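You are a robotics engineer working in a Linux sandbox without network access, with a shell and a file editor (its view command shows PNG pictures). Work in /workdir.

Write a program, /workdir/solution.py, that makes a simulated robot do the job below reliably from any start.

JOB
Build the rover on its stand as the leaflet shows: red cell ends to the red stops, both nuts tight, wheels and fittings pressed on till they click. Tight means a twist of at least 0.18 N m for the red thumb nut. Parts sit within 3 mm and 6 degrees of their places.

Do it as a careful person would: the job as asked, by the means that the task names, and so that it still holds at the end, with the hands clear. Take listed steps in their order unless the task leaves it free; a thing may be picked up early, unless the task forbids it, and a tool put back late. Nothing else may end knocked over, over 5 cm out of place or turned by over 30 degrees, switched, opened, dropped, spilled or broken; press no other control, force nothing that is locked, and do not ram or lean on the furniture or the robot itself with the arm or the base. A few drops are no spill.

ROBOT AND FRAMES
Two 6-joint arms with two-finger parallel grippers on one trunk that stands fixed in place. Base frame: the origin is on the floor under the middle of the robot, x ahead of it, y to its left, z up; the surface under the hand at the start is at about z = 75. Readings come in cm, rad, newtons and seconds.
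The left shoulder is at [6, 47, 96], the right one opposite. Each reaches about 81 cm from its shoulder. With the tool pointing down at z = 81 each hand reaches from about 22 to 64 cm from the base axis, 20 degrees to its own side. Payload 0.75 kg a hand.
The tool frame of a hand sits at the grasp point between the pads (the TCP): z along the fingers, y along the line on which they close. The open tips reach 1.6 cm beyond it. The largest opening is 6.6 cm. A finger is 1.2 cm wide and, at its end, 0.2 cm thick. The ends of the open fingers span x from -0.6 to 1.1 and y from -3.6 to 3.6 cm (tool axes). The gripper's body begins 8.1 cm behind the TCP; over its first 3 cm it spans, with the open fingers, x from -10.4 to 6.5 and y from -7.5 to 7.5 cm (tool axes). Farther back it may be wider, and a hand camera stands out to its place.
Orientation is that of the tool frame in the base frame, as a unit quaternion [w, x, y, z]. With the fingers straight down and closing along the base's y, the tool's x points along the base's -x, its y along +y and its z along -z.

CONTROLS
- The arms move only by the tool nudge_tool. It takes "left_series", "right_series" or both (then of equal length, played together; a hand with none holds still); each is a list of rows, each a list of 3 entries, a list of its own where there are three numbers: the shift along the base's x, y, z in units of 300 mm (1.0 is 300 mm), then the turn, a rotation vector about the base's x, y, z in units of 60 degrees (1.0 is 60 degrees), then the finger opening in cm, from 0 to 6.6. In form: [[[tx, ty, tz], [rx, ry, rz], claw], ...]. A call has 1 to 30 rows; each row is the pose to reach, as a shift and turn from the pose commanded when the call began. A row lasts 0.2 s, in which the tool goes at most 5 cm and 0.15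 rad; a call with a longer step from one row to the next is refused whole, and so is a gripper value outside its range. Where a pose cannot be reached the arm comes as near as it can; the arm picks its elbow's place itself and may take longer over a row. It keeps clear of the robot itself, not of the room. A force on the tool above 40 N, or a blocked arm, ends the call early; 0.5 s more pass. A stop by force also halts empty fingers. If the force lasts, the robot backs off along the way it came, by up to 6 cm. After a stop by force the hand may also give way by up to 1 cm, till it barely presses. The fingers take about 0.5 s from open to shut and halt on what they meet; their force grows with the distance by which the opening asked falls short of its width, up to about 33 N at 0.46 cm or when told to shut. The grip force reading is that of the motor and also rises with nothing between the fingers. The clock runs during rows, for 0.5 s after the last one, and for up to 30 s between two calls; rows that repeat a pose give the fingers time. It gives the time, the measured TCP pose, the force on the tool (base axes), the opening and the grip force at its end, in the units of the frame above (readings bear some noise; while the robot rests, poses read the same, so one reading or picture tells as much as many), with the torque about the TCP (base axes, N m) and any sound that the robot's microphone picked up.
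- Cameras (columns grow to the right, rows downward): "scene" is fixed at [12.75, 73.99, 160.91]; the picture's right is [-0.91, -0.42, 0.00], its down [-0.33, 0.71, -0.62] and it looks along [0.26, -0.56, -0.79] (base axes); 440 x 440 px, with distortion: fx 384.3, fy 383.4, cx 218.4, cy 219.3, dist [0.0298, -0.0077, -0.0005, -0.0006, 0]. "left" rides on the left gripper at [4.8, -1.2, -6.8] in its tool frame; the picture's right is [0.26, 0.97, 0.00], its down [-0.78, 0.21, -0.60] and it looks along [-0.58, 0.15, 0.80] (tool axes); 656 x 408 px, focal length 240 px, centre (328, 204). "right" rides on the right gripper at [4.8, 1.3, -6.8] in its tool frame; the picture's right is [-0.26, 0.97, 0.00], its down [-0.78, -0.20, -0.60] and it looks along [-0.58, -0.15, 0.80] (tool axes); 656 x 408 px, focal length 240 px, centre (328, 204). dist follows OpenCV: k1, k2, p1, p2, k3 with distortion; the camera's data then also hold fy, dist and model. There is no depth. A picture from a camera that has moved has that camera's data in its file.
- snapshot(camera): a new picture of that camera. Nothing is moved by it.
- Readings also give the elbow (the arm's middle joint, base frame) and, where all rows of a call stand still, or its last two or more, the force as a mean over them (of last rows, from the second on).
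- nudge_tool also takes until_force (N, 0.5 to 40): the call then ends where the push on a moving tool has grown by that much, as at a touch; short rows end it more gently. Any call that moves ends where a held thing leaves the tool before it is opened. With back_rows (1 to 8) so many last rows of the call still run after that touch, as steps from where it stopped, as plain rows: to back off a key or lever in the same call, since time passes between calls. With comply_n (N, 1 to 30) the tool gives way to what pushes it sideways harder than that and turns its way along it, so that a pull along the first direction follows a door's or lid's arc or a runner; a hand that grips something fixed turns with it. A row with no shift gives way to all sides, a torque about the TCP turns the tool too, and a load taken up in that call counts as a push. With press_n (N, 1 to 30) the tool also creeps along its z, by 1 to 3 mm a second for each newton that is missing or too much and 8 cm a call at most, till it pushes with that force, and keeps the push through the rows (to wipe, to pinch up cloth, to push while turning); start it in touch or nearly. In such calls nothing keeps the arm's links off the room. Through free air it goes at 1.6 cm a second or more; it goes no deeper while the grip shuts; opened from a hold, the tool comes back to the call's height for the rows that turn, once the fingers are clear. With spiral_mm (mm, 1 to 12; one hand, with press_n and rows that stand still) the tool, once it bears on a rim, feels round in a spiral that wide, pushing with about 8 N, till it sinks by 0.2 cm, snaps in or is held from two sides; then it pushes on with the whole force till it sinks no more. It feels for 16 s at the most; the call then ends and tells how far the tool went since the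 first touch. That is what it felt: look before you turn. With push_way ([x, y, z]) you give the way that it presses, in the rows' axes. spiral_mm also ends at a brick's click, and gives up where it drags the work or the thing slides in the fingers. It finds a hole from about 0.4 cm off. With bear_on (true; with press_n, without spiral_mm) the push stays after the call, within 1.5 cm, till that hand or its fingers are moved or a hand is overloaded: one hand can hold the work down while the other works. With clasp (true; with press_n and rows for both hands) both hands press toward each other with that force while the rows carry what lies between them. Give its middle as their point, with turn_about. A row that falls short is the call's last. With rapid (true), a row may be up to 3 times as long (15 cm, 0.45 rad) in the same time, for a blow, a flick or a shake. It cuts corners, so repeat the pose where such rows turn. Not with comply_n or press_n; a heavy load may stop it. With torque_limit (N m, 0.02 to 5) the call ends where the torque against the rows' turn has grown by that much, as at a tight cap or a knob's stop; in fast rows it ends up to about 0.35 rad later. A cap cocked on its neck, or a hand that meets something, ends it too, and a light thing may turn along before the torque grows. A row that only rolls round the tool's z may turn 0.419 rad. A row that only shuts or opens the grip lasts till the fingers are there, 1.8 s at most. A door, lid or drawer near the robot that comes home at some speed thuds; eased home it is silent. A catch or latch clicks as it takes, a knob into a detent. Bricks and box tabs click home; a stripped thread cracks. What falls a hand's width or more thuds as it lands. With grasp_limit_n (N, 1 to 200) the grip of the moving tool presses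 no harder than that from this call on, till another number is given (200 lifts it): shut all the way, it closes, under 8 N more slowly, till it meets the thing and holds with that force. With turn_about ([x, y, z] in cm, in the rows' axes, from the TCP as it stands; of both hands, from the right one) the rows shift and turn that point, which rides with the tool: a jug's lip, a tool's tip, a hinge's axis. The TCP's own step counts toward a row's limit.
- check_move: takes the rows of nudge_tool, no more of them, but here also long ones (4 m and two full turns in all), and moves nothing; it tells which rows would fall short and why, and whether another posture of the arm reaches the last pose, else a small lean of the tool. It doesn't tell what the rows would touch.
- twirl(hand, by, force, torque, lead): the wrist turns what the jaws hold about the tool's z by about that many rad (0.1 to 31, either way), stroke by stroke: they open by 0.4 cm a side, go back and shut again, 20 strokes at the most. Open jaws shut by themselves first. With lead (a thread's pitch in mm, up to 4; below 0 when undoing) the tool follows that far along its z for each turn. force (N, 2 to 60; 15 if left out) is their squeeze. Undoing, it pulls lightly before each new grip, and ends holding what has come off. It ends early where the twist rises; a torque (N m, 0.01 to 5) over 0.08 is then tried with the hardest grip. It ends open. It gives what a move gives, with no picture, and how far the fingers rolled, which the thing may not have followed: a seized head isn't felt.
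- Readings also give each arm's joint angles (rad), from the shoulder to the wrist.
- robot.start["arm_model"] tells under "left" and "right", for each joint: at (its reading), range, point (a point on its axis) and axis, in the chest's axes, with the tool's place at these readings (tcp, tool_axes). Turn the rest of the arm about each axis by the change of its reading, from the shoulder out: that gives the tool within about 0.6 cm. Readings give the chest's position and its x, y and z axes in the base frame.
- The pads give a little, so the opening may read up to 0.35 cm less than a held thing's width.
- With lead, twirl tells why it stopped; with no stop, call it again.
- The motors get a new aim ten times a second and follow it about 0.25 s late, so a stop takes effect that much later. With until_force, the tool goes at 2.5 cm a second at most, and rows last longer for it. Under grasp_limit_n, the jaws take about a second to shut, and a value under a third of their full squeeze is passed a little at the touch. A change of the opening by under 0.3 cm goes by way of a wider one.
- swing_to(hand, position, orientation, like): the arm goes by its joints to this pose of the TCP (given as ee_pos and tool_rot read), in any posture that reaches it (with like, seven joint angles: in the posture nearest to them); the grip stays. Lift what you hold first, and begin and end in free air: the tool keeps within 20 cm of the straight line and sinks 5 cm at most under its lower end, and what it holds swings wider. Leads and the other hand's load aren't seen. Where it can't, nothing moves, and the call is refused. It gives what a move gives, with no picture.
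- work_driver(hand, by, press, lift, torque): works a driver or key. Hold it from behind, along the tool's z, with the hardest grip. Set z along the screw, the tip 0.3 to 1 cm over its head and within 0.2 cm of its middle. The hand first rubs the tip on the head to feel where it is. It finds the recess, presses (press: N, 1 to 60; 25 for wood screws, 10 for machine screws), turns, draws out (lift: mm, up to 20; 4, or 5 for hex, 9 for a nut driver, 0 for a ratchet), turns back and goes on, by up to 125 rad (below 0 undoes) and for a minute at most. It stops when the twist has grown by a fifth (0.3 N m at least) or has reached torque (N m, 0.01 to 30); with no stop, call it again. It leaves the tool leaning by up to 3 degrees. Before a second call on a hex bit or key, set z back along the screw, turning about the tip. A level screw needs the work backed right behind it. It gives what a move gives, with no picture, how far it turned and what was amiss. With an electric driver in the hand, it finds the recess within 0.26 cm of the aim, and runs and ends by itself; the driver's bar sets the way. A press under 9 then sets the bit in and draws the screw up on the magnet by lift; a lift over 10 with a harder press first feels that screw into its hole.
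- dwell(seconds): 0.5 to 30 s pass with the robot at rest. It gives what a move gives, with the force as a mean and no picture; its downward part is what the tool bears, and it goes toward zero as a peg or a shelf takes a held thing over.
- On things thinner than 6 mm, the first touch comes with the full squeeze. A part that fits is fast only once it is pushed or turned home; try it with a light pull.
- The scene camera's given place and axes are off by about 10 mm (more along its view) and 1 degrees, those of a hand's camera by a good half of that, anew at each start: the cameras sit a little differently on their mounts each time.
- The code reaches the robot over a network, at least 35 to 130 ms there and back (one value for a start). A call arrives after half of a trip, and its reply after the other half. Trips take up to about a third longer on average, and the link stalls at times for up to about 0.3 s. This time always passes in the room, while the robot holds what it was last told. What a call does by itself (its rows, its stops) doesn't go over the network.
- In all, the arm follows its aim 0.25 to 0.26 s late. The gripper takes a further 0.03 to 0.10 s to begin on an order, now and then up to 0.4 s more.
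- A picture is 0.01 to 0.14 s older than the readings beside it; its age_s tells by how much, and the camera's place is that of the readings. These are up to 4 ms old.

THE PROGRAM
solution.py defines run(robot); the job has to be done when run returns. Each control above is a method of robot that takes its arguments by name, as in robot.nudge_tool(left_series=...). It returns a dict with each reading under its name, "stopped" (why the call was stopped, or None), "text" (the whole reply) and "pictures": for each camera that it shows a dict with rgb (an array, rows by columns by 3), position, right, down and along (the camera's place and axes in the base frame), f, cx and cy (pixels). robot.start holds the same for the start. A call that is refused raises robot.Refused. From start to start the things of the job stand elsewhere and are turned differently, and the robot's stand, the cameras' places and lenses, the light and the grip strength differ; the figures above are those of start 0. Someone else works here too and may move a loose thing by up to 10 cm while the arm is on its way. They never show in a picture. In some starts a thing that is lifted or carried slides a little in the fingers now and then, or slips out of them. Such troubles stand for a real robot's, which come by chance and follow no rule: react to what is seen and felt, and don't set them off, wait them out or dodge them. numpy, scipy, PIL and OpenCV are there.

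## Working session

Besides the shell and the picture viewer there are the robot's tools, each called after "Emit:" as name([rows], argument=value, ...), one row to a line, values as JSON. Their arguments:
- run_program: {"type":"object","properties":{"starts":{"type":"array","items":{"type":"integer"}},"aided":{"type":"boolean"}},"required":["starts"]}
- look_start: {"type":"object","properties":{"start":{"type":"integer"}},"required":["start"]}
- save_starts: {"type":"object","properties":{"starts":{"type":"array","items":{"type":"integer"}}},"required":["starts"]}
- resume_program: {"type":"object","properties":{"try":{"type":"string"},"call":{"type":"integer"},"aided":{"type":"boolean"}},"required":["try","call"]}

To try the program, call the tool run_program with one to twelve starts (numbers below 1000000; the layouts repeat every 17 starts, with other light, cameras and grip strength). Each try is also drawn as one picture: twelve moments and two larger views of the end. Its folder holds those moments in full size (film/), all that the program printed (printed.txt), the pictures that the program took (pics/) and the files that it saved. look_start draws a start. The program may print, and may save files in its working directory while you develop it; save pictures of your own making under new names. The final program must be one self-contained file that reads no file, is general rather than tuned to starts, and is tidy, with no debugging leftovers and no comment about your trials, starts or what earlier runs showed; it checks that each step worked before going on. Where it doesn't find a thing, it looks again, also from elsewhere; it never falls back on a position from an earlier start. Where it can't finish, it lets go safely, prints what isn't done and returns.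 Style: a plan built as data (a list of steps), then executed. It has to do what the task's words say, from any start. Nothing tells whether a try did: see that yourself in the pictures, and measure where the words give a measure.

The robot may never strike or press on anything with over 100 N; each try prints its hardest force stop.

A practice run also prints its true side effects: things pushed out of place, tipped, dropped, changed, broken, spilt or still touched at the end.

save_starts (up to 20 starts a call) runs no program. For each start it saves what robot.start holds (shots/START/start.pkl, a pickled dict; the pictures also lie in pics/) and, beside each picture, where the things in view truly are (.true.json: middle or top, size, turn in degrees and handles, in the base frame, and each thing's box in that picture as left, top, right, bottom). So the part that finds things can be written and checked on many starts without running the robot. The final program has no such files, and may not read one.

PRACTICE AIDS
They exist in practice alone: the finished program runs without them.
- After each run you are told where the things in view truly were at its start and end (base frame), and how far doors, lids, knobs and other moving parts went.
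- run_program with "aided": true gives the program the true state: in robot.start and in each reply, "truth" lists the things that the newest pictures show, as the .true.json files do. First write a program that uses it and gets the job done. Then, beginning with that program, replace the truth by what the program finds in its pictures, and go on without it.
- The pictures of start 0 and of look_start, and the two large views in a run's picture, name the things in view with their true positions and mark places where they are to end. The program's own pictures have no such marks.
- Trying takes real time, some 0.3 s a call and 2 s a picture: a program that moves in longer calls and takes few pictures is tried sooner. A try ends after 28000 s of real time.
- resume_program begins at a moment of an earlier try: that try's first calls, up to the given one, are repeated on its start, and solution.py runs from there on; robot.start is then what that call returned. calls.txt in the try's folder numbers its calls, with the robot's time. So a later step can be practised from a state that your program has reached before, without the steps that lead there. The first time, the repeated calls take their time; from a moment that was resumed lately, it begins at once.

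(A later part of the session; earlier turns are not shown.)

```bash
cd /workdir; sed -n 1,300p src/h_skills.py
```

```text
# ---------------------------------------------------------------- looking, taking and setting down

SMALL = NUT, SENSOR, BOARD, BUMPER, LIDAR
PARKED = {"left": pose((30, 52, 104)) @ DOWN, "right": pose((30, -48, 104)) @ DOWN}

# Places (x, y), headings and leans from which each hand looks the table over.
SURVEY = {"left": ((41, 46, 0, -8), (33, 62, 0, -8), (31, 30, -10, -8), (45, 27, -15, 0), (33, 10, -20, -8)),
          "right": ((44, -4, 25, -5), (42, -16, 10, -8), (31, -14, 10, -8), (53, -22, 10, 12))}
# Distances, slants and swings from which a lost thing is looked for.
OUTLOOKS = (29, 12, 0), (25, 33, 55), (25, 33, -55), (35, 20, 0), (22, 10, 25), (24, 40, 0)
MID_AIR = "the other hand"


class Hemmed(Trouble):
    """No grip will do for a thing as it lies."""


def distinct(kind, poses):
    """Some poses of a thing, less those that are much like an earlier one."""
    out, axes = [], [2] if kind.round else [0, 1, 2]
    for where in poses:
        if not any(norm(carry(where, kind.middle) - carry(other, kind.middle)) < 0.6
                   and (where[:3, axes] * other[:3, axes]).sum(0).min() > 0.99 for other in out):
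            out.append(where)
    return out


class Workshop:
    """Both arms and the world: finds things, takes them and carries them."""

    def __init__(self, robot):
        self.robot, self.world = robot, World()
        self.arms = {side: Arm(robot, self.world.filter, side) for side in ("left", "right")}
        self.slots, self.clutter, self.last_grip = [], [], None
        self.shunned = {kind: np.zeros(2 * len(GRIPS[kind])) for kind in KIT}

    def holder(self, thing):
        return next((arm for arm in self.arms.values() if arm.held is thing), None)

    def obstacles(self, near=None, without=None):
        """Points on all that isn't held; close together around some place."""
        out = [self.world.chart.easel, np.zeros((1, 3)), *self.clutter]
        for thing in self.world.things:
            if thing is not without and not self.holder(thing):
                out.append(carry(thing.pose, thing.kind.coarse))
                if near is not None and norm(thing.middle - near) < thing.kind.size + 7:
                    fine = carry(thing.pose, thing.kind.fine)
                    out.append(fine[np.linalg.norm(fine - near, axis=1) < 7])
        return np.concatenate(out)

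    def travel(self, arm, target, opening=None):
        """Takes a hand to a pose by a clear way, after getting the other one out of the way."""
        for other in self.arms.values():
            if other is not arm and other.held is None and min(norm((other.pose - end)[:2, 3]) for end in (target, arm.pose)) < 36 \
                    and norm((other.pose - PARKED[other.side])[:3, 3]) > 5:
                other.go(plan_way(other, PARKED[other.side], self.obstacles()))
        for _ in range(3):
            path = plan_way(arm, target, self.obstacles())
            arm.claw = arm.claw if opening is None else opening
            stopped = arm.follow(path)
            if not stopped:
                return
            if "out of reach" not in stopped:
                break
        raise Trouble(f"the {arm.side} arm stopped: {stopped}")

    def look(self, arm, *first):
        """Takes a picture and measures some things in it; returns it with what came of each."""
        view = arm.snapshot()
        if arm.held is None and arm.gap > 6.4 and arm.calibrations < 5:
            arm.calibrations += arm.calibrate(view) > 0.62
        return view, *[self.world.observe(arm, view, thing) for thing in first]

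    def view_from(self, arm, point, distance, slant=10, swing=0):
        """A reachable tool pose from which the camera has a point in its free middle field."""
        away = point - arm.linkage.shoulder
        for lean in range(slant, 70, 6):
            tool = rot_z(np.arctan2(away[1], away[0]) + swing * DEG) @ rot_y((16 - lean) * DEG) @ DOWN
            sight = tool[:3, :3] @ unit([-0.3, -0.13 * arm.linkage.sign, 1])
            tool[:3, 3] = point - distance * sight - tool[:3, :3] @ arm.lens.local[:3, 3]
            if strain(arm.tool.joints_for(tool)) < 2:
                return tool
        return None

    def sweep(self, arm, tool, kinds, every_rest=False, least=SURE):
        """Looks from a pose: measures the known things and seeks some kinds."""
        self.travel(arm, self.within_reach(arm, tool), WIDEST)
        view = self.look(arm)[0]
        for kind in sorted(KIT, key=lambda kind: (kind.count > 1 and arm.side == "right" and not self.linked(), KIT.index(kind))):
            unseen = [thing for thing in self.world.of(kind) if not self.world.observe(arm, view, thing)]
            if kind.count > 1 and arm.side == "right" and not self.linked():
                continue
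            if kind in kinds or any(exposure(view, kind, thing.pose)[2] > 0.5 for thing in unseen):
                self.world.discover(arm, view, kind, range(len(kind.rests) if every_rest else 1), least)
        arm.aim(view)
        self.world.chart.add(view)
        return view

    def confirm(self, kinds):
        """Takes a close look at the things of some kinds that only one picture has shown, and forgets those that aren't there."""
        for thing in [thing for thing in self.world.things if thing.kind in kinds and not thing.fitted]:
            found = thing.credit < 1.15 and thing in self.world.things and self.look_at(thing.middle, 16 + thing.kind.size, 20, 15)
            if found:
                view = self.sweep(*found, [thing.kind], True)
                if thing in self.world.things and thing not in view.seen and exposure(view, thing.kind, thing.pose)[2] > 0.5:
                    self.world.things.remove(thing)

    def linked(self):
        """Whether it is known how the two arms stand to each other."""
        left, right = self.arms.values()
        return np.trace(right.tool.doubt(left.tool, np.array([45, 0, TABLE]))[1][:2, :2]) < 1.0

    def lacking(self, credit=0.0):
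        return [kind for kind in KIT if sum(thing.credit > credit for thing in self.world.of(kind)) < kind.count]

    def survey(self):
        """Finds the whole kit."""
        for side, views in SURVEY.items():
            arm = self.arms[side]
            for stand in self.world.of(STAND)[:1] * (side == "right"):
                for distance in (30, 36, 42):
                    tool = self.view_from(arm, stand.middle, distance, 30)
                    if tool is not None and not self.linked():
                        self.sweep(arm, tool, [])
            for x, y, yaw, lean in views:
                self.sweep(arm, pose((x, y, 98)) @ rot_z(yaw * DEG) @ rot_y(-lean * DEG) @ DOWN, self.lacking(1.6))
        self.world.chart.find_easel()
        self.confirm(KIT)
        for kind in self.lacking():
            self.seek(kind)
        if not self.world.of(STAND):
            raise Trouble("the stand isn't to be found")
        for kind in KIT:
            for thing in sorted(self.world.of(kind), key=lambda thing: -thing.credit)[kind.count:]:
                self.world.things.remove(thing)

    def look_at(self, point, distance, slant=10, swing=0):
        """The nearest free arm that can look at a point, and the tool's pose for that."""
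        for arm in sorted(self.arms.values(), key=lambda arm: norm(arm.linkage.shoulder - point)):
            tool = self.view_from(arm, point, distance, slant, swing)
            if tool is not None and arm.held is None and min(*clearance(tool, WIDEST, self.obstacles()), *headroom(tool, WIDEST)) > 1.9:
                return arm, tool
        return None

    def hinted(self, kind):
        """Close views of the free places where the pictures hinted most at some kind of thing."""
        hints = [(quality, carry(where, kind.middle)) for quality, other, where in self.world.hints
                 if other is kind and not self.world.overlapping(kind, where)]
        places = []
        for _, middle in sorted(hints, key=lambda hint: -sum(quality ** 2 for quality, near in hints if norm(near - hint[1]) < 2)):
            if all(norm(middle - place) > 5 for place in places):
                places.append(middle)
        return [(place, 19 + kind.size, 25, 0) for place in places[:4]]

    def seek(self, kind, lowest=LIKELY):
        """Looks for missing things: where they were hinted at, then all over the table, then with a lower bar."""
        table = [(np.array([x, y, TABLE]), 28, 20, swing) for swing in (0, 40) for x in (58, 36)
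                 for y in ((-30, -12, 6, 24, 42, 60, 76) if x > 40 else (76, 60, 42, 24, 6, -12, -30))]
        for views, least in ((None, SURE), (table, SURE), (None, lowest)):
            for view in views or self.hinted(kind):
                found = self.look_at(*view) if kind in self.lacking() else None
                if found:
                    self.sweep(*found, [kind], True, least)
                    self.confirm([kind] * (least == SURE and kind not in self.lacking()))

    def relocate(self, arm, view, thing):
        """Seeks a thing on the table near where it was; tells if it was found."""
        for candidate in self.world.nearby(arm, view, thing, False):
            rivals = self.world.overlapping(thing.kind, candidate.found.pose)
            if candidate.quality > SURE and not any(rival in view.seen for rival in rivals):
                self.world.adopt(arm, view, thing, candidate, True)
                return True
        return False

    def weigh(self, views, thing, guess):
        """How well a guess at a thing's pose suits some views, and its fit in the last one that shows it."""
        kind, fits = thing.kind, []
        for view in views:
            fits += filter(None, [self.world.refit(view, thing, guess, spread(0.45, 4))])
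        rivals = [rival for rival in self.world.overlapping(kind, guess) if rival is not thing and any(rival in view.seen for view in views)]
        if not fits or any(rival.kind is kind for rival in rivals):
            return 0, None
        aslant = not kind.round and max(rest[2, :3] @ fits[-1].found.pose[2, :3] for rest in kind.rests) < np.cos(14 * DEG)
        return sum(found.quality for found in fits) / max(len(fits), 1.3) - 0.15 * bool(rivals) - 0.06 * aslant, fits[-1]

    def recover(self, thing):
        """Finds a thing that isn't where it was, by the pose that best suits pictures from several places.

        A doubtful find counts only once the whole table has been searched."""
        kind, aim, views, rated = thing.kind, thing.middle * [1, 1, 0] + TABLE * UP, [], []
        bars = (0.64, LIKELY) if thing.sought else (0.66, 0.66)
        for outlook, least in zip(OUTLOOKS, (np.inf, SURE, SURE - 0.04, SURE - 0.08, *bars)):
            found = self.look_at(aim, *outlook)
            if not found:
                continue
            self.travel(*found, WIDEST)
            arm, view = found[0], self.look(found[0])[0]
            if not thing.lost and self.world.observe(arm, view, thing, SURE - 0.06):
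                return
            views.append(view)
            fresh = sorted(self.world.nearby(arm, view, thing, True), key=lambda candidate: -candidate.quality)
            guesses = distinct(kind, [candidate.found.pose for candidate in [best for _, best in rated[:3]] + fresh])[:9]
            guesses += [twin for guess in guesses[:4] for twin in kind.twins(guess)]
            rated = sorted(filter(lambda entry: entry[0], (self.weigh(views, thing, guess) for guess in guesses)), key=lambda entry: -entry[0])
            for merit, best in rated[:1]:
                if merit > least and best.camera is view.camera:
                    self.world.adopt(arm, view, thing, best, True, True)
                    thing.lost = False
                    return
                aim = carry(best.found.pose, kind.middle) if merit > LIKELY else aim
        self.world.things.remove(thing)
        self.world.vacant.append((kind, thing.middle))
        self.seek(kind, LIKELY if thing.sought else SURE)
        if kind in self.lacking():
            thing.lost = thing.sought = True
            self.world.things.append(thing)
        raise Trouble(f"the {kind.name} isn't where it was")

    def costs(self, kind, where, without, run_up=None):
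        """Costs and tool poses, for each arm and grip, of holding a thing at some pose."""
        middle = carry(where, kind.middle)
        obstacles = self.obstacles(middle, without)
        obstacles = obstacles[np.linalg.norm(obstacles - middle, axis=1) < 30]
        found = [hand_pose(arm, kind, grip, where, obstacles, run_up) for arm in self.arms.values() for grip in GRIPS[kind]]
        costs, tools = np.array([cost for cost, _ in found]), [tool for _, tool in found]
        for k, tool in enumerate(tools):
            if tool is not None and headroom(tool, WIDEST)[1] < 2.6:
                costs[k] += self.world.chart.grazing(tool, WIDEST)
        return costs + self.shunned[kind], tools

    def bare_spots(self, thing):
        """A few places with room for a thing, away from the stand and handy for the left arm."""
        cells, room = Chart.CELLS, self.world.chart.room()
        for other in self.world.things:
            if other is not thing:
                reach = 15.5 if other.kind is STAND else min(other.kind.size, 6)
                room = np.minimum(room, np.linalg.norm((cells - other.middle)[..., :2], axis=2) - reach)
        away = np.linalg.norm((cells - self.arms["left"].linkage.shoulder)[..., :2], axis=2)
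        merit = np.where((room > 0.7 * thing.kind.size + 1) & (cells[..., 0] > 28), np.minimum(room, 6) - np.abs(away - 42) / 5, -np.inf)
        spots = []
        while len(spots) < 5 and merit.max() > -2:
            spots.append(cells.reshape(-1, 3)[merit.argmax()] + 0.2 * UP)
            merit[np.linalg.norm(cells - spots[-1], axis=2) < 8] = -np.inf
        return spots

    def resting_places(self, thing, rest=None):
        """Poses in which a thing could be set down, as a rule upright; what can roll goes only between the tray's ridges."""
        kind, obstacles, out = thing.kind, self.obstacles(without=thing), []
        rest = kind.rests[kind is ANTENNA] if rest is None else rest
        rolls = kind.round and abs(rest[2, 2]) < 0.5
        options = []
        for spot, yaw in self.slots + [(spot, 0) for spot in self.bare_spots(thing) if not rolls]:
            if rolls:
                options += [(spot, yaw - np.arctan2(rest[1, 2], rest[0, 2]) + k * PI) for k in range(2)]
            else:
                options += [(spot, k * PI / 6) for k in range(1 if kind.round else 12)]
        for spot, yaw in options:
            where = pose(spot) @ rot_z(yaw) @ pose(-carry(rest, kind.pivot) * [1, 1, 0]) @ rest
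            near = obstacles[np.linalg.norm(obstacles - spot, axis=1) < kind.size + 4]
            if not len(near) or kind.hull.distance(carry(inv(where), near)).min() > 1.0:
                out.append(where)
        return out

    def relays(self, thing, goal_costs, aside=False):
        """For each arm and grip: the cost of going on to a goal by way of the table, and where the thing is set down first."""
        stand = self.world.of(STAND)[0]
        places = [where for where in self.resting_places(thing) if not aside or norm(where[:2, 3] - stand.middle[:2]) > 18]
        if not places:
            return goal_costs + np.inf, [None] * len(goal_costs)
        table = np.array([self.costs(thing.kind, where, thing)[0] for where in places])
        onward = (table + goal_costs).min(1)
        for _ in range(2):
            onward = np.minimum(onward, (table + (table + onward[:, None]).min(0) + 2.5).min(1))
        sums = table + onward[:, None] + 2
        return sums.min(0), [places[k] for k in sums.argmin(0)]

    def meeting(self, kind, giver, grip, further):
        """The cheapest way to hold a thing out for the other hand, whose grips have some further costs: cost and tool pose."""
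        taker, further = next((arm, costs) for arm, costs in zip(self.arms.values(), further.reshape(2, -1)) if arm is not giver)
        hand, best = hand_kind(grip.width), (np.inf, None)
        points = np.r_[hand.coarse, hand.fine[hand.fine[:, 2] > -2]]
        for lean, roll in itertools.product((40, 55, 70), range(0, 360, 45)):
            tool = pose((37, 0, 94)) @ rot_z(giver.linkage.sign * 75 * DEG) @ rot_y(-lean * DEG) @ DOWN @ rot_z(roll * DEG)
            for other, cost in zip(GRIPS[kind], further + strain(giver.tool.joints_for(tool))):
                if cost + 1 < best[0] and other.tool[:3, 2] @ grip.tool[:3, 2] < 0.5:
                    cost += hand_pose(taker, kind, other, tool @ inv(grip.tool), carry(tool, points))[0]
                    best = min(best, (cost, tool), key=lambda entry: entry[0])
        return best

    def route(self, thing, goal_costs, aside=False):
        """The first leg of the cheapest way to a goal: arm, grip, tool pose, and where the thing goes first, if anywhere."""
        kind, arms, count = thing.kind, list(self.arms.values()), len(GRIPS[thing.kind])
        costs, tools = self.costs(kind, thing.pose, thing)
        costs = np.where(np.repeat([arm.held is thing for arm in arms], count), np.inf, costs)
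        total, stops = costs + goal_costs + (np.inf if aside else 0), [None] * len(costs)
        if total.min() > 6.5 and (thing.parent is None or self.holder(thing)) and np.isfinite(costs.min()):
            further, places = self.relays(thing, goal_costs, aside)
            if (costs + further).min() < total.min():
```

```bash
cd /workdir; sed -n 301,573p src/h_skills.py
```

```text
                total, stops = costs + further, places
            if np.isinf(total.min()) and thing.parent is None and not aside:
                stops = [MID_AIR] * len(costs)
                for k in np.argsort(costs)[:min(np.isfinite(costs).sum(), 8)]:
                    total[k] = costs[k] + self.meeting(kind, arms[k // count], GRIPS[kind][k % count], np.minimum(goal_costs, further))[0]
        if np.isinf(total.min()):
            raise Hemmed(f"no grip takes the {kind.name} to its place")
        k = total.argmin()
        self.last_grip = kind, k
        return arms[k // count], GRIPS[kind][k % count], tools[k], stops[k]

    def take(self, thing, arm, grip, tool):
        """Grips a thing; tells False if a closer look shows that it lies otherwise than planned for."""
        kind, planned = thing.kind, thing.pose
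        for back, opening in ((7, WIDEST), (kind.size / 3 + 1.8, max(grip.opening, min(WIDEST, grip.width + 2.5)))):
            aim = self.stand_off(arm, self.grip_pose(thing, grip, tool), back)
            if back == 7:
                self.travel(arm, aim, opening)
            else:
                arm.claw = opening
                arm.line(aim)
            view, seen = self.look(arm, thing)
            if thing.parent is not None:
                if not seen and not self.world.observe(arm, view, thing, 0.3, [(0, 0), (0.3, 3)]):
                    raise Trouble(f"the {kind.name} isn't seen")
            elif back == 7 and seen:
                self.world.check_ends(arm, view, thing)
            elif not (seen or self.relocate(arm, view, thing) or self.world.observe(arm, view, thing, 0.3 / (1 + thing.false_alarms))):
                self.recover(thing)
                thing.false_alarms = (thing.false_alarms + 1) * (norm(carry(planned, kind.middle) - thing.middle) < 0.7)
                return False
            axes = [2] if kind.round else [0, 1, 2]
            if norm(carry(planned, kind.middle) - thing.middle) > 2.5 or (planned[:3, axes] * thing.pose[:3, axes]).sum(0).min() < 0.985:
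                return False
        aim = self.grip_pose(thing, grip, tool)
        arm.claw = grip.opening
        near = aim @ shift(z=-min(back, 2.0))
        arm.line(near)
        arm.settle(near, 0.12, aim[:3, 2])
        arm.line(aim, stride=0.7)
        arm.settle(aim, 0.14)
        if norm(arm.miss(aim)) > 0.9:
            thing.lost = thing.parent is None and not thing.fitted
            raise Trouble(f"the fingers don't get round the {kind.name}")
        self.note_spot(thing)
        arm.heard, thing.false_alarms = "", 0
        arm.jaws(0)
        loose, excess = thing.parent is None and not thing.fitted, arm.gap - grip.width
        most = -0.01 if loose and kind in SMALL else 0.08 if loose or self.holder(thing) and kind is not ANTENNA else 0.33
        if not -0.57 < excess < most:
            arm.jaws(grip.opening)
            arm.line(aim @ shift(z=-4))
            if loose and most <= excess < 0.7:
                self.note_rim(aim, grip)
            thing.loosen(spread(0.5, 8))
            thing.lost = loose
            raise Trouble(f"the fingers don't close on the {kind.name} alone")
        thing.attach(arm.tool, spread(0.15, 3))
        arm.held, arm.grip = thing, grip
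        return True

    def stand_off(self, arm, tool, back):
        """A pose some way back along the fingers, raised till the hand's body has room."""
        obstacles = self.obstacles()
        poses = [self.within_reach(arm, shift(z=rise) @ tool @ shift(z=-back)) for rise in (0, 1, 2, 3.5, 5)]
        needed = min(1.8, clearance(tool, WIDEST, obstacles)[1])
        return next((out for out in poses if clearance(out, WIDEST, obstacles)[1] >= needed - 0.2), poses[0])

    def roofed(self, thing, where):
        """Whether some of the rover hangs over a thing at some pose."""
        rover = [carry(other.pose, other.kind.coarse) for other in self.world.things if other.fitted and other is not thing]
        above = np.concatenate([np.zeros((1, 3))] + [points - height * UP for points in rover for height in (1, 2.5, 4)])
        above = above[above[:, 2] > carry(where, thing.kind.middle)[2]]
        return thing.kind.hull.distance(carry(inv(where), above)).min(initial=9) < 0.5

    def lift(self, arm, from_table):
        """Raises the held thing, after drawing it out from under the rover if need be."""
        thing, obstacles = arm.held, self.obstacles()
        if from_table and thing.kind in SMALL and self.roofed(thing, thing.pose):
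            steps = [pose(length * rot_z(k * PI / 4)[:3, 0] + 0.3 * UP) for length in (1.5, 3, 4.5) for k in range(8)]
            steps = [step for step in steps if not self.roofed(thing, step @ thing.pose)]
            rooms = [way_room(arm, arm.tool.joints_for(between(arm.pose, step @ arm.pose, 1, 1)), obstacles, 0).min() for step in steps]
            if steps:
                arm.line(self.within_reach(arm, steps[np.minimum(rooms, 0.3).argmax()] @ arm.pose), stride=0.7)
        arm.line(self.within_reach(arm, shift(z=3.5) @ arm.pose))

    @staticmethod
    def grip_pose(thing, grip, like):
        """The tool's pose for a grip, turned about a round thing's axis so as to be like another pose."""
        if not thing.kind.round:
            return thing.pose @ grip.tool
        return nearest_spin(thing.pose, like @ inv(grip.tool)) @ grip.tool

    @staticmethod
    def within_reach(arm, tool):
        """A pose, drawn toward the shoulder as far as the arm needs."""
        inward = unit((arm.linkage.shoulder - tool[:3, 3]) * [1, 1, 0])
        for _ in range(12):
            if arm.tool.joints_for(tool)[2] + arm.tool.offsets[2] > CRANK + 0.22:
                break
            tool = pose(0.4 * inward) @ tool
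        return tool

    def note_spot(self, thing):
        """Remembers where a thing is taken from, and the slot or the bare floor that it leaves."""
        kind, where, chart = thing.kind, thing.pose, self.world.chart
        if thing.taken_from is None and kind in (MOTOR, CELL, WHEEL) and abs(where[2, 2]) < 0.2:
            self.slots.append((np.r_[carry(where, kind.pivot)[:2], TABLE + 0.45], np.arctan2(where[1, 2], where[0, 2])))
        if thing.taken_from is None and kind is CHASSIS:
            chart.bare[chart.cell(carry(where, kind.fine * 0.9))] = True
        if thing.parent is None and (thing.taken_from is None or carry(where, kind.hull.corners)[:, 2].min() < TABLE + 1.2):
            thing.taken_from = where

    def note_rim(self, tool, grip):
        """Remembers that something low, like a tray's rim, runs by one of the open fingers of a tool."""
        along = unit(np.cross(tool[:3, 1], UP))
        tips = carry(tool, TIP + np.outer(SIGNS, Y) * (grip.opening / 2 + 0.1))
        self.clutter.append(np.array([tip + a * along + b * UP for tip in tips for a in np.arange(-3, 3.1, 0.4) for b in (0, 0.4, 0.8)]))

    def holds(self, arm, view=None):
        """Measures the held thing anew, as it may have slid; tells if it was seen."""
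        return self.world.observe(arm, view or self.look(arm)[0], arm.held, 0.2, [(0.05, 1), (0.3, 7), (0.6, 14)])

    @staticmethod
    def check_grip(arm):
        """Notes a thing that has slipped out as lost, somewhere under the hand."""
        thing = arm.held
        if thing is not None and arm.gap < 0.5 * arm.grip.width - 0.1:
            thing.attach(None, spread(0.1, 2))
            arm.held = None
            if not thing.fitted:
                thing.local[2, 3] -= thing.middle[2] - TABLE - 1
                thing.lost = True
            raise Trouble(f"the {thing.kind.name} slipped out")

    def check_hold(self, arm, *others):
        """Measures the held thing and some others; tells which of these were seen."""
        self.check_grip(arm)
        view = self.look(arm)[0]
        seen = [self.world.observe(arm, view, other, 0.45) for other in others]
        if not self.holds(arm, view):
            raise Trouble(f"the {arm.held.kind.name} isn't seen in the fingers")
        return view, *seen

    def in_sight(self, arm, tool, thing):
        """What share of a thing the camera would show from a tool pose, past the hand and its load."""
        lens = Lens(tool @ arm.lens.local, middle=(328, 204), shape=(408, 656))
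        lens.blockers = placed(fingers(arm.gap) + knuckles(arm.gap), tool)
        load = [] if arm.held is None else placed(arm.held.kind.solids, tool @ arm.held.local)
        return exposure(lens, thing.kind, thing.pose, load)[2] * np.isfinite(strain(arm.tool.joints_for(tool)))

    def peek(self, arm, over, base):
        """Measures a thing that the load would hide from a pose by looking past the load."""
        obstacles, options = self.obstacles(), []
        for aside, k in itertools.product((7, 11, 15, 19), range(8)):
            tool = pose(aside * rot_z(k * PI / 4)[:3, 0] + 3 * UP) @ over
            if way_room(arm, [arm.tool.joints_for(tool)], obstacles)[0] > 1.5:
                options.append((min(self.in_sight(arm, tool, base), 0.8) - 0.015 * aside, tool))
        seen = None
        for _, tool in sorted(options, key=lambda option: -option[0])[:3]:
            self.travel(arm, tool)
            seen = self.check_hold(arm, base)[1]
            if seen:
                return
        if seen is False or np.trace(base.doubt(arm.tool)[1][:2, :2]) > 0.4 ** 2:
            raise Trouble(f"the {base.kind.name} isn't seen")

    def let_go(self, arm, parent=None):
        """Opens the fingers and draws the hand back."""
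        arm.held.attach(parent, spread(0.1, 2))
        arm.held = None
        arm.jaws(arm.grip.opening)
        arm.line(self.stand_off(arm, arm.pose, 4.5))

    def laying(self, arm, where):
        """The cost of giving the held thing some pose, and the tool's pose for that."""
        kind = arm.held.kind
        return hand_pose(arm, kind, arm.grip, where, self.obstacles(carry(where, kind.middle)))

    def put_back(self, arm):
        """Lays the held thing where it was taken from, or else in the free place that suits the grip best."""
        thing, places = arm.held, [arm.held.taken_from]
        for rest in (None, *thing.kind.rests):
            if np.isinf([self.laying(arm, where)[0] for where in places]).all():
                places += self.resting_places(thing, rest)
        self.set_down(arm, min(places, key=lambda where: self.laying(arm, where)[0]))

    def set_down(self, arm, where):
        """Lays the held thing down; from a little higher if it can't be seen how that sits in the fingers."""
        thing = arm.held
        tool = self.laying(arm, where)[1]
        if tool is None:
            raise Trouble(f"there is no room to set the {thing.kind.name} down")
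        self.travel(arm, self.within_reach(arm, shift(z=3) @ tool))
        self.check_grip(arm)
        sure = self.holds(arm)
        arm.line(shift(z=1.2) @ self.hand_for(arm, where, tool))
        arm.settle(shift(z=1.2) @ self.hand_for(arm, where, tool), 0.1 if thing.kind is ANTENNA else 0.25, UP)
        arm.bear(shift(z=-0.2 if sure else 0.4) @ self.hand_for(arm, where, tool))
        self.let_go(arm)
        thing.loosen(spread(0.2, 3))
        thing.lost = not sure

    @staticmethod
    def hand_for(arm, where, like):
        """The tool's pose that gives the held thing some pose."""
        thing = arm.held
        return (nearest_spin(where, like @ thing.local) if thing.kind.round else where) @ inv(thing.local)

    def hand_over(self, giver, goal_costs):
        """Holds a thing out between the arms till the other hand has it; returns that hand, and where it is to set the thing down."""
        thing, sign = giver.held, giver.linkage.sign
        hand = Thing(self.world.filter, hand_kind(giver.grip.width))
        if giver.grip is OFFER:
            tool = pose((36, 0, 90)) @ rot_z(sign * 75 * DEG - np.arctan2(*OFFER.tool[1::-1, 2])) @ OFFER.tool
        else:
            tool = self.meeting(thing.kind, giver, giver.grip, np.minimum(goal_costs, self.relays(thing, goal_costs)[0]))[1]
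        if tool is None:
            raise Trouble(f"the other hand can't take the {thing.kind.name}")
        self.travel(giver, tool)
        self.check_hold(giver)
        hand.reset(giver.tool, np.eye(4), spread(0.01, 0.1))
        self.world.things.append(hand)
        try:
            arm, grip, tool, relay = self.route(thing, goal_costs)
            if not self.take(thing, arm, grip, tool):
                raise Trouble(f"the {thing.kind.name} has shifted in the fingers")
        finally:
            self.world.things.remove(hand)
        giver.jaws(max(giver.grip.opening, 3))
        if giver.gap < giver.claw - 0.3:
            giver.jaws(0)
            self.let_go(arm, giver.tool)
            raise Trouble("the fingers of the two hands have caught each other")
        giver.held = None
        giver.line(giver.pose @ shift(z=-9))
        return arm, relay

    def free(self, thing):
        """Lays aside the loose neighbour that leaves the fingers no room at a thing; tells if there was one."""
        things = self.world.things
        for other in sorted(things, key=lambda other: norm(other.middle - thing.middle))[1:4]:
            if other.parent is None and not other.fitted and other.kind.size < 6:
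                self.world.things = [each for each in things if each is not other]
                cost = self.costs(thing.kind, thing.pose, thing)[0].min()
                self.world.things = things
                if cost < min(self.costs(thing.kind, thing.pose, thing)[0].min() - 3, 20):
                    self.fetch(other, np.zeros(2 * len(GRIPS[other.kind])), True)
                    return True
        return False

    def fetch(self, thing, goal_costs, aside=False):
        """Gets a thing into a hand that suits a goal, by way of the table or the other hand where need be; or lays it aside."""
        for _ in range(10):
            if thing.lost:
                self.recover(thing)
            from_table = thing.parent is None
            try:
                arm, grip, tool, relay = self.route(thing, goal_costs, aside)
            except Hemmed:
                if aside or not from_table or not self.free(thing):
                    thing.lost = from_table
                    raise
                continue
            if self.take(thing, arm, grip, tool):
                self.lift(arm, from_table)
                if relay is MID_AIR:
                    arm, relay = self.hand_over(arm, goal_costs)
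                if relay is not None:
                    self.set_down(arm, relay)
                if relay is None or aside:
                    return arm
        raise Trouble(f"the {thing.kind.name} couldn't be taken")
```

```bash
cd /workdir; sed -n 1,270p src/i_plan.py
```

```text
# ---------------------------------------------------------------- building

# For each kind: how deep its seat is, how near home counts as in, how widely the seat may be felt for, and with what push.
FITS = {CHASSIS: (0.9, 0.45, 0.68, 2.5), MOTOR: (1.7, 0.35, 0.57, 3.5), CELL: (1.5, 0.35, 0.57, 3.5), BUMPER: (1.1, 0.4, 0.46, 2.5),
        DECK: (1.0, 0.35, 0.57, 3.0), NUT: (0.75, 0.8, 0.35, 2.5), SENSOR: (0.7, 0.4, 0.46, 2.5), BOARD: (0.6, 0.38, 0.35, 3.0),
        ANTENNA: (0.85, 0.4, 0.57, 2.5), LIDAR: (0.75, 0.4, 0.57, 3.5), WHEEL: (1.25, 0.4, 0.68, 3.7)}


class Seat:
    """A step of the leaflet: a kind of part, what it sits on and where, how it holds, and how far ahead it comes down."""

    def __init__(self, name, kind, base, where, hold, ahead=0.0):
        self.name, self.kind, self.base, self.where, self.hold, self.ahead = name, kind, base, where, hold, ahead
        self.depth, self.near, self.reach, self.push = FITS[kind]
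        self.point = kind.pivot if kind in (MOTOR, CELL) else np.zeros(3)


def across(x, y, z, side):
    """A pose whose z axis points to one side of the rover."""
    return shift(x, y, z) @ rot_x(-side * PI / 2)


CORNERS = {"front left": (1, 1), "front right": (1, -1), "rear left": (-1, 1), "rear right": (-1, -1)}
SEATS = [
    Seat("chassis", CHASSIS, "stand", np.eye(4), "lies"),
    *[Seat(f"{name} motor", MOTOR, "chassis", across(6.2 * a, 0.36 * b, 1.64, b), "lies") for name, (a, b) in CORNERS.items()],
    Seat("front cell", CELL, "chassis", across(2, -3.25, 1.31, 1), "lies"),
    Seat("rear cell", CELL, "chassis", across(-2, 3.25, 1.31, -1), "lies"),
    Seat("bumper", BUMPER, "chassis", shift(10.5, 0, 0.4), "snaps", 0.45),
    Seat("deck", DECK, "chassis", shift(z=3.0), "lies"),
    Seat("left nut", NUT, "deck", shift(0, 4.7, 0.3), "screws"),
    Seat("right nut", NUT, "deck", shift(0, -4.7, 0.3), "screws"),
    Seat("sensor", SENSOR, "deck", shift(8.22, 0, 0.5), "snaps"),
    Seat("board", BOARD, "deck", shift(-5.41, 0, 0.56), "snaps"),
    Seat("antenna", ANTENNA, "deck", shift(-8.21, 4.5, 0.66), "snaps"),
    Seat("scanner", LIDAR, "deck", shift(2.4, 0, 2.08), "snaps"),
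    *[Seat(f"{name} wheel", WHEEL, f"{name} motor", shift(z=5.49), "snaps") for name in CORNERS],
]

THREAD, PITCH, TIGHT = 0.5, 0.085, 0.18


class Thread:
    """A nut's way down its stud: its height, the twists with which it ran free, and the surplus twists of each grip in which it stalled."""

    def __init__(self, height):
        self.height, self.free, self.bites = height, [], []

    def surplus(self, twist):
        return twist - min(np.median(self.free[:12] or [twist]), 0.09)

    @property
    def tight(self):
        twists = np.concatenate([[], *self.bites])
        return len(self.bites) >= 2 and (twists > 1.1 * TIGHT).sum() >= 3 or len(self.bites) >= 5 and twists.max() > TIGHT


class Builder(Workshop):
    """Fits the parts."""

    def __init__(self, robot):
        super().__init__(robot)
        self.parts, self.way_in, self.stand_was = {}, -UP, None

    def goal(self, seat):
        base = self.parts[seat.base].pose
        return base @ seat.where, -base[:3, 2]

    @property
    def landmark(self):
        """The topmost large part, by which the rover is seen."""
        return next(self.parts[name] for name in ("deck", "chassis", "stand") if name in self.parts)

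    def goal_costs(self, seat, thing):
        """Costs and tool poses, for each arm and grip, of putting a thing on its seat."""
        where, way = self.goal(seat)
        fitting = FITTING_GRIPS[seat.kind]
        if seat.hold != "screws":
            costs, tools = self.costs(seat.kind, where, thing, (seat.depth + 0.7) * way)
            return np.where(np.tile([grip in fitting for grip in GRIPS[seat.kind]], 2), costs, np.inf), tools
        arcs = [(grip, *(self.arc(arm, where, thing, grip) if grip in fitting else (0, 0)))
                for arm in self.arms.values() for grip in GRIPS[seat.kind]]
        return (np.array([grip.cost + 5 / sweep if sweep > 0.8 else np.inf for grip, _, sweep in arcs]),
                [where @ rot_z(first) @ grip.tool for grip, first, _ in arcs])

    def choose(self, seat):
        """The part for a seat: the one that is under way, or else the nearest."""
        loose = [thing for thing in self.world.of(seat.kind) if not thing.fitted]
        shoulder = self.arms["left"].linkage.shoulder
        return min(loose, key=lambda thing: (thing.parent is None, norm(thing.middle - shoulder)), default=None)

    def rehearse(self, stand):
        """Builds the rest in thought, on a stand at some pose: for each part the costs at its seat, and how hemmed in it gets."""
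        saved, parts = [(thing, thing.local, thing.fitted) for thing in self.world.things], dict(self.parts)
        now = {thing: self.costs(thing.kind, thing.pose, thing)[0].min() for thing in self.world.things if not thing.fitted}
        self.parts["stand"].local, out = stand, {}
        for seat in SEATS:
            thing = self.choose(seat)
            if seat.name not in self.parts and seat.base in self.parts and thing is not None:
                kind, where = thing.kind, thing.pose
                hemmed = 10 if self.roofed(thing, where) else min(self.costs(kind, where, thing)[0].min(), 10) - min(now[thing], 10)
                costs = self.goal_costs(seat, thing)[0]
                if not kind.round:
                    costs += 6 * np.tile([np.isinf(crowding(*headroom(where @ grip.tool, grip.opening))) for grip in GRIPS[kind]], 2)
                out[thing] = costs, hemmed
                thing.local, thing.fitted, self.parts[seat.name] = self.goal(seat)[0], True, thing
        for thing, local, fitted in saved:
            thing.local, thing.fitted = local, fitted
        self.parts = parts
        return out

    def burden(self, stand):
        """How hard it would be to build on a stand at some pose."""
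        return sum(max(min(costs.min(), 12) - 2.5, 0) + 0.1 * min(costs.min(), 12)
                   + max(hemmed, 0) * (0.1 if thing.kind in SMALL else 0.5)
                   for thing, (costs, hemmed) in self.rehearse(stand).items())

    def nearer_stands(self):
        """Poses for the stand that are handier for the left arm, have room, and aren't far from where it stood."""
        was, shoulder, chart, options = self.stand_was, self.arms["left"].linkage.shoulder, self.world.chart, []
        free = chart.bare | (STAND.hull.distance(carry(inv(was), Chart.CELLS + 0.5 * UP)) < 2.5)
        for thing in self.world.things:
            if thing.kind in SMALL:
                free |= np.linalg.norm((Chart.CELLS - thing.middle)[..., :2], axis=2) < thing.kind.size + 2
        inward = unit((shoulder - was[:3, 3]) * [1, 1, 0])
        askew = wrap(2 * (np.arctan2(inward[1], inward[0]) - heading(was))) / 2
        for swing, length, angle in itertools.product((0, 30, -30, 60, -60, 90, -90), (4.0, 2.5), (20, -20, 10, -10, 0)):
            where = pose(carry(rot_z(swing * DEG), length * inward)) @ was @ rot_z(angle * DEG)
            swept = np.concatenate([carry(step, STAND.coarse) for step in between(was, where, 1.5, 0.15)])
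            big = [carry(thing.pose, thing.kind.coarse) for thing in self.world.things if thing.kind not in SMALL + (STAND,)]
            if free[chart.cell(swept)].all() and cKDTree(swept).query(np.concatenate(big))[0].min() > 1.2:
                options.append((norm((where[:3, 3] - shoulder)[:2]) + 9 * abs(abs(askew - angle * DEG) - 30 * DEG), where))
        stand = self.parts["stand"]
        now = self.costs(STAND, stand.pose, stand)[0]
        places = (where for _, where in sorted(options, key=lambda option: option[0]))
        return list(itertools.islice((where for where in places if np.isfinite(now + self.costs(STAND, where, stand)[0]).any()), 3))

    def arrange(self):
        """Settles which way the rover will face, clears its surroundings, and draws the stand nearer if the far side needs it."""
        stand = self.parts["stand"] = self.world.of(STAND)[0]
        stand.fitted, self.stand_was = True, stand.pose if self.stand_was is None else self.stand_was
        for draws_left in (3, 2, 1, 0):
            options = [(self.burden(where), where) for where in (stand.pose, stand.pose @ rot_z(PI))]
            if draws_left and min(burden for burden, _ in options) > 6:
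                options += [(self.burden(where) + 2.5, where) for place in self.nearer_stands() for where in (place, place @ rot_z(PI))]
            where = min(options, key=lambda option: option[0])[1]
            stand.spin(where)
            offset = inv(stand.pose) @ where
            self.clear(where)
            if norm(offset[:3, 3]) < 0.1:
                break
            self.draw(stand, stand.pose @ offset)
            self.sight_rover()
        self.sight_rover()

    def clear(self, stand=None):
        """Lays aside the parts that the rover would hem in."""
        for thing, (costs, hemmed) in self.rehearse(self.parts["stand"].pose if stand is None else stand).items():
            if hemmed > 2.5 and thing.kind in (SMALL if "chassis" not in self.parts else SMALL + (WHEEL,)) and self.resting_places(thing):
                self.fetch(thing, np.minimum(costs, 12), True)

    def draw(self, stand, goal):
        """Slides the stand by its pins toward a pose, as far as it follows a gentle pull."""
        arm, grip, tool, _ = self.route(stand, self.costs(STAND, goal, stand)[0])
        rest = step_between(stand.pose, goal)
        if not self.take(stand, arm, grip, tool):
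            raise Trouble("the stand has moved")
        self.holds(arm)
        goal, hold, lag, level = moved(stand.pose, rest), inv(stand.local), np.zeros(6), np.array([1, 1, 0, 0, 0, 1])
        for left in range(11 + int(2 * max(norm(rest[:3]) - 4, 0)), 0, -1):
            rest = step_between(stand.pose, goal) * level
            if norm(rest[:3]) < 0.3 and (abs(rest[5]) < 2.5 * DEG or left < 3) or norm(lag) > 3.6 or arm.gap < grip.width - 0.3:
                break
            rest *= np.repeat([min(1, 0.8 / norm(rest[:3])), min(1, 4.5 * DEG / (abs(rest[5]) + 1e-9))], 3)
            aim = moved(stand.pose, rest) @ hold
            arm.bear(moved(aim, lag))
            lag[:2] += 0.8 * step_between(arm.pose, aim)[:2]
            stand.loosen(spread((0.1, 0.1, 0.01), (0.1, 0.1, 3)))
            self.holds(arm)
        arm.relax()
        self.let_go(arm)
        stand.loosen(spread((0.3, 0.3, 0.02), (0.1, 0.1, 3)))

    def sight_rover(self):
        """Measures the rover, or its bare stand, from above; seeks it if it has moved."""
        stand, arm, slacks = self.parts["stand"], self.arms["left"], [(0, 0)]
        for distance, slant, swing in ((24, 20, 0), (27, 25, 35), (27, 25, -35), (33, 20, 0)):
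            tool = self.view_from(arm, self.landmark.middle, distance, slant, swing)
            if tool is not None:
                self.travel(arm, tool, WIDEST)
                view = self.look(arm)[0]
                if self.world.observe(arm, view, self.landmark, 0.55, slacks, stand) \
                        or self.landmark is stand and self.relocate(arm, view, stand):
                    return view
                slacks.append(((0.45 * len(slacks), 0.45 * len(slacks), 0.1), (1, 1, 3.5 * len(slacks))))
        raise Trouble("the rover isn't where it was")

    def misfit(self, seat, thing):
        """How far a thing is short of its seat, its offset across the way in, and by what angle it is turned."""
        where, way = self.goal(seat)
        where = nearest_spin(where, thing.pose) if seat.kind.round else where
        offset = carry(thing.pose, seat.point) - carry(where, seat.point)
        return -offset @ way, offset - way * (offset @ way), norm(step_between(where, thing.pose)[3:])

    def short_of(self, arm, seat, distance, aside=0):
        """The tool's pose at which the held thing is some distance short of its seat."""
        where, way = self.goal(seat)
        return pose(aside - distance * way) @ self.hand_for(arm, where, arm.pose)

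    def watch(self, arm, seat):
        """Measures the held thing and the rover, for a wheel also by what is round its seat; tells if the rover is seen."""
        view, seen = self.check_hold(arm, self.landmark)
        place = self.goal(seat)[0][:3, 3]
        return seat.kind is WHEEL and self.world.track(arm, view, self.parts["chassis"], place, self.parts["stand"]) or seen

    def jostle(self, way):
        """Allows for the stand having slid under a push along some way."""
        level = way * [1, 1, 0]
        noise = spread(0.05 * norm(level), (0, 0, 1.1 * norm(level)))
        noise[:3, :3] += np.outer(level, level) * 0.2 ** 2
        self.parts["stand"].loosen(noise)

    def approach(self, arm, seat):
        """Carries the held thing to near its seat, after a look past it if it hides the rover from there."""
        base = self.landmark
        k = list(self.arms.values()).index(arm) * len(GRIPS[seat.kind]) + GRIPS[seat.kind].index(arm.grip)
        cost, tool = (entries[k] for entries in self.goal_costs(seat, arm.held))
        if np.isinf(cost):
            raise Trouble("the hand has no room at the seat")
        ahead = seat.ahead * base.pose[:3, 0]
        before = pose(ahead - (seat.depth + 0.7) * self.goal(seat)[1])
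        for hidden in (self.in_sight(arm, before @ tool, base) < 0.2, True):
            if hidden:
                self.peek(arm, before @ tool, base)
            self.travel(arm, self.within_reach(arm, shift(z=2.2) @ before @ self.hand_for(arm, self.goal(seat)[0], tool)))
            if self.watch(arm, seat) or hidden:
                break
        arm.line(self.short_of(arm, seat, seat.depth + 0.7, ahead), stride=0.8)
        self.watch(arm, seat)

    def enter(self, arm, seat):
        """Leads the held thing into its seat by short steps, rubbing it round where it sticks; tells if it went in."""
        thing, way = arm.held, self.goal(seat)[1]
        arm.line(self.short_of(arm, seat, seat.depth + 0.3), stride=0.6)
        self.watch(arm, seat)
        point = carry(thing.local, seat.point)
        arm.settle(self.short_of(arm, seat, seat.depth + 0.25), 0.07, way, point)
        short, aside, radius = self.misfit(seat, thing)[0], 0, 0
        while radius < seat.reach:
            aim = self.short_of(arm, seat, short if radius else max(short - 0.5, -0.15), aside)
            if radius:
                self.rub(arm, seat, aim, radius)
            else:
                arm.bear(aim)
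            if arm.clicked:
                return self.press_home(arm, seat, aside)
            drift = np.cross(way, np.cross(way, arm.miss(aim, point)))
            self.jostle(way)
            seen = self.watch(arm, seat)
            was, (short, offset, angle) = short, self.misfit(seat, thing)
            stuck, inside = was - short < 0.13, short < seat.depth - 0.2
            if seen is False or angle > 5 * DEG or norm(offset) > seat.reach + 0.35 * (not inside) or stuck and short > seat.depth + 0.8:
                return False
            if radius and inside and not stuck:
                aside = offset
            elif stuck and not radius and not inside and norm(drift) > 0.15:
                aside = aside - 0.6 * drift
            if seat.hold == "snaps" and short < seat.near:
```

```bash
cd /workdir; sed -n 271,507p src/i_plan.py
```

```text
                return self.press_home(arm, seat, aside)
            if short < (seat.near if stuck and radius else 0.15):
                return True
            radius = radius + 0.11 if stuck else 0
        return False

    def rub(self, arm, seat, middle, radius):
        """Slides the held thing once round a circle, under a light push."""
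        way, first = self.goal(seat)[1], self.parts[seat.base].pose[:3, 0]
        circle = [pose(turn(angle * way) @ first * radius) @ middle for angle in np.linspace(0, 2 * PI, 13)]
        arm.bear(*circle, push=seat.push * (1 + 1.3 * radius) * way)

    def press_home(self, arm, seat, aside):
        """Presses harder by small steps till the part clicks and lets go under a light push; anew if it pops out at that."""
        home, way = self.short_of(arm, seat, 0, aside), self.goal(seat)[1]
        for _ in range(4):
            for beyond in np.arange(0.1, 1.6, 0.12):
                if arm.clicked or arm.miss(home) @ way < -0.4:
                    break
                arm.bear(pose(beyond * way) @ home)
            if not arm.clicked:
                break
            arm.bear(pose(0.4 * way) @ arm.pose)
            pressed = arm.pose
            arm.jaws(arm.grip.opening)
            if arm.clicked:
                arm.held.local = inv(arm.pose) @ pressed @ arm.held.local
                break
            arm.line(pressed)
            arm.jaws(0)
        return arm.clicked

    def insert(self, arm, seat):
        """Brings the held thing home; it is drawn out and tried anew if it doesn't go in."""
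        thing, self.way_in = arm.held, self.goal(seat)[1]
        for _ in range(4):
            home = self.press_home(arm, seat, 0) if arm.clicked else self.enter(arm, seat)
            self.jostle(self.way_in)
            if home:
                self.way_in = -UP
                return
            arm.line(pose((self.misfit(seat, thing)[0] - seat.depth - 0.6) * self.way_in) @ arm.pose, stride=0.5)
            if self.watch(arm, seat) is False:
                raise Trouble("the rover has shifted")
        raise Trouble(f"the {seat.name} doesn't go in")

    def arc(self, arm, where, nut, grip):
        """The longest clockwise turn that a grip can give a nut at some pose: its first angle and its sweep."""
        obstacles, pitch = self.obstacles(where[:3, 3], nut), 6 * DEG
        obstacles = obstacles[np.linalg.norm(obstacles - where[:3, 3], axis=1) < 25]
        tools = np.array([where @ rot_z(-k * pitch) @ grip.tool for k in range(60)])
        joints = arm.tool.joints_for(tools)
        good = np.isfinite(strain(joints)) & (np.abs(joints - np.roll(joints, 1, 0)).max(1) < 0.4)
        good &= [ok and np.isfinite(crowding(*clearance(tool, grip.opening, obstacles))) for tool, ok in zip(tools, good)]
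        runs = [np.argmin(np.r_[np.roll(good, -k), False]) for k in range(60)]
        return -np.argmax(runs) * pitch, max(max(runs) - 1, 0) * pitch

    def roll(self, arm, axis, hold, first, last, push=None):
        """Turns the hand about the z axis of a pose, from one angle to another."""
        angles = np.linspace(first, last, int(abs(last - first) / 0.13) + 2)[1:]
        stopped = arm.follow(arm.postures([axis @ rot_z(angle) @ hold for angle in angles]), push and -push * UP)
        if stopped and not (push and "left the tool" in stopped and arm.gap > 2):
            raise Trouble(f"the {arm.side} arm stopped: {stopped}")

    def sight_nut(self, arm, nut):
        """Measures the rover, which may have slid, and a nut on its stud."""
        view = self.look(arm)[0]
        if self.world.observe(arm, view, self.landmark, 0.58, [(0, 0), ((0.45, 0.45, 0.1), (1, 1, 3.5))], self.parts["stand"]) is False:
            raise Trouble("the rover has shifted")
        return self.world.observe(arm, view, nut, 0.25)

    def reach_nut(self, seat):
        """Brings an open hand round a nut that is on its stud."""
        nut, count = self.parts[seat.name], len(GRIPS[NUT])
        costs, tools = self.goal_costs(seat, nut)
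        k = (costs + self.shunned[NUT]).argmin()
        if np.isinf(costs[k]):
            raise Trouble("no hand can turn the nut")
        arm, self.last_grip = list(self.arms.values())[k // count], (NUT, k)
        arm.grip = GRIPS[NUT][k % count]
        self.travel(arm, self.within_reach(arm, self.grip_pose(nut, arm.grip, tools[k]) @ shift(z=-4)), arm.grip.opening)
        self.sight_nut(arm, nut)
        arm.line(self.grip_pose(nut, arm.grip, tools[k]), stride=0.7)
        return arm

    def stroke(self, arm, seat, thread, hold, angle, end):
        """Turns a gripped nut from one angle toward another, but only a little past a stall; returns the angle reached."""
        bite, astray = [], False
        for count in itertools.count():
            if angle < end + 0.02 or len(bite) > 3 or astray:
                break
            if count > 10 and not bite:
                thread.bites.clear()
            step = min(angle - end, 0.14 if bite or thread.bites else 0.35 if thread.height < 0.012 else 0.8)
            thread.height = max(0, thread.height - PITCH * step / (2 * PI))
            axis = self.goal(seat)[0] @ shift(z=thread.height)
            self.roll(arm, axis, hold, angle, angle - step, 1.5)
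            angle, twist = angle - step, arm.torque[2]
            astray = norm((inv(axis) @ arm.pose @ inv(hold))[:2, 3]) > 0.45
            if bite or thread.surplus(twist) > 0.09 or astray and thread.height < 0.012:
                bite.append(thread.surplus(twist))
            else:
                thread.free.append(twist)
        thread.bites += [bite] * bool(bite)
        return angle

    def screw(self, seat):
        """Runs a nut down its stud stroke by stroke, till in grip after grip the twist, less the arm's own friction, is past tight."""
        nut, deck = self.parts[seat.name], self.parts[seat.base]
        arm = self.holder(nut) or self.reach_nut(seat)
        thread = Thread(THREAD if arm.held is nut else np.clip(self.misfit(seat, nut)[0], 0, THREAD))
        hold = inv(nearest_spin(inv(arm.pose) @ nut.pose, inv(arm.grip.tool)))
        angle = heading(inv(self.goal(seat)[0]) @ arm.pose @ inv(hold))
        while not thread.tight:
            if len(thread.bites) > 8 or len(thread.free) > 130:
                raise Trouble("the nut doesn't get tight")
            first, sweep = self.arc(arm, self.goal(seat)[0], nut, arm.grip)
            angle = first - sweep / 2 + wrap(angle - first + sweep / 2)
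            if arm.held is None:
                axis, hold = self.goal(seat)[0] @ shift(z=thread.height), arm.grip.tool
                start = angle if thread.bites and first - sweep + 0.8 < angle < first else first
                self.roll(arm, axis, hold, angle, start)
                arm.settle(axis @ rot_z(start) @ hold, 0.12)
                arm.jaws(0)
                angle = start
            if arm.gap < 2 or sweep < 0.3:
                raise Trouble("the fingers can't turn the nut")
            angle = self.stroke(arm, seat, thread, hold, angle, first - sweep)
            arm.jaws(arm.grip.opening)
            if arm.held is not None:
                nut.attach(deck, spread(0.1, 2))
                arm.held = None
            nut.reset(deck, seat.where @ shift(z=thread.height), spread((0.05, 0.05, 0.12), 1))
            if thread.bites:
                self.parts["stand"].loosen(spread((0.08, 0.08, 0.005), (0.02, 0.02, 0.8)))
            if not self.sight_nut(arm, nut):
                raise Trouble("the nut isn't seen on its stud")
        arm.line(self.within_reach(arm, arm.pose @ shift(z=-4.5)))
        nut.confine(nearest_spin(self.goal(seat)[0], nut.pose), spread(0.05, 0.5))

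    def seated(self, arm, seat, thing):
        """Looks, from a second place if need be, whether a part that was let go sits in its seat."""
        leeway = 0.45 if seat.kind is CHASSIS else 0.28
        for number in range(2):
            view = self.look(arm)[0] if number == 0 else self.sight_rover()
            arm = arm if number == 0 else self.arms["left"]
            if number == 0:
                self.world.observe(arm, view, self.landmark, 0.48)
            seen = self.world.observe(arm, view, thing, 0.3)
            short, aside, angle = self.misfit(seat, thing)
            if seen and max(abs(short), norm(aside)) < leeway and angle < 5 * DEG:
                return True
            thing.loosen(spread(0.15, 2))
        return False

    def bring(self, seat, thing):
        """Gets a thing into the hand that will fit it, before its seat; one that has popped out is gripped where it lies."""
        offers = np.tile([grip is OFFER for grip in GRIPS[seat.kind]], 2)
        costs = self.goal_costs(seat, thing)[0]
        if seat.hold == "snaps" and thing.parent is self.parts[seat.base]:
            arm, grip, tool, _ = self.route(thing, costs)
            if not self.take(thing, arm, grip, tool):
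                raise Trouble(f"the {seat.name} has shifted")
            return arm
        onward = np.repeat(costs.reshape(2, -1).min(1)[::-1] + 1, len(GRIPS[seat.kind]))
        arm = self.holder(thing) or self.fetch(thing, np.where(offers, onward, costs))
        if arm.grip is OFFER:
            arm, relay = self.hand_over(arm, costs)
            if relay is not None:
                self.set_down(arm, relay)
                arm = self.fetch(thing, costs)
        self.approach(arm, seat)
        return arm

    def mount(self, seat):
        """Puts a part on its seat; a nut stays in the fingers, on the tip of its stud."""
        if seat.name in self.parts:
            return
        if self.choose(seat) is None:
            self.seek(seat.kind)
        thing, base = self.choose(seat), self.parts[seat.base]
        if thing is None:
            raise Trouble(f"no {seat.kind.name} is to be found")
        arm = self.bring(seat, thing)
        self.insert(arm, seat)
        if seat.hold == "lies":
            arm.relax()
        else:
            thing.fitted, self.parts[seat.name] = True, thing
        if seat.hold != "screws":
            self.let_go(arm, base)
            seated = self.seated(arm, seat, thing)
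            thing.fitted, self.parts[seat.name] = seated if seat.hold == "lies" else arm.clicked, thing
            if not thing.fitted:
                del self.parts[seat.name]
                raise Trouble(f"the {seat.name} doesn't sit right")
            where = self.goal(seat)[0]
            thing.confine(nearest_spin(where, thing.pose) if seat.kind.round else where, spread((0.06, 0.06, 0.03), 0.5))

    def regroup(self, thorough):
        """Brings both hands into free air after some trouble; what one holds is kept or put back."""
        if self.last_grip is not None:
            self.shunned[self.last_grip[0]][self.last_grip[1]] += 1
        way, self.way_in, self.last_grip = self.way_in, -UP, None
        for arm in self.arms.values():
            thing = arm.held
            arm.relax()
            self.check_grip(arm)
            if thing is not None and thing.fitted:
                self.let_go(arm, None if thing.kind is STAND else self.landmark)
            elif thing is not None:
                if arm.pose[2, 3] < TABLE + 14:
                    arm.line(self.within_reach(arm, pose(-2 * way) @ arm.pose))
                if thorough and thing.kind is not ANTENNA:
                    self.put_back(arm)
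            elif arm.pose[2, 3] < TABLE + 14:
                arm.jaws(max(arm.gap, arm.grip.opening if arm.grip else 0))
                arm.line(self.within_reach(arm, arm.pose @ shift(z=-4)))
        if "stand" in self.parts and not any(thing.lost or self.holder(thing) for thing in self.world.things):
            self.parts["stand"].loosen(spread((0.3, 0.3, 0.01), (0.05, 0.05, 2)))
            self.sight_rover()

    def inspect(self):
        """Looks the finished rover over and names the parts that are seen out of place."""
        view = self.sight_rover()
        for seat in SEATS[9:]:
            thing = self.parts[seat.name]
            seen = self.world.observe(self.arms["left"], view, thing, 0.3, [(0.1, 1.5)])
            short, aside, angle = self.misfit(seat, thing)
            if seen is False or np.hypot(short, norm(aside)) > 0.3 or angle > 6 * DEG:
                print(f"the {seat.name} may not sit right")

    def park(self):
        for arm in self.arms.values():
            if arm.held is not None:
                self.put_back(arm)
            arm.go(plan_way(arm, PARKED[arm.side], self.obstacles()))
```

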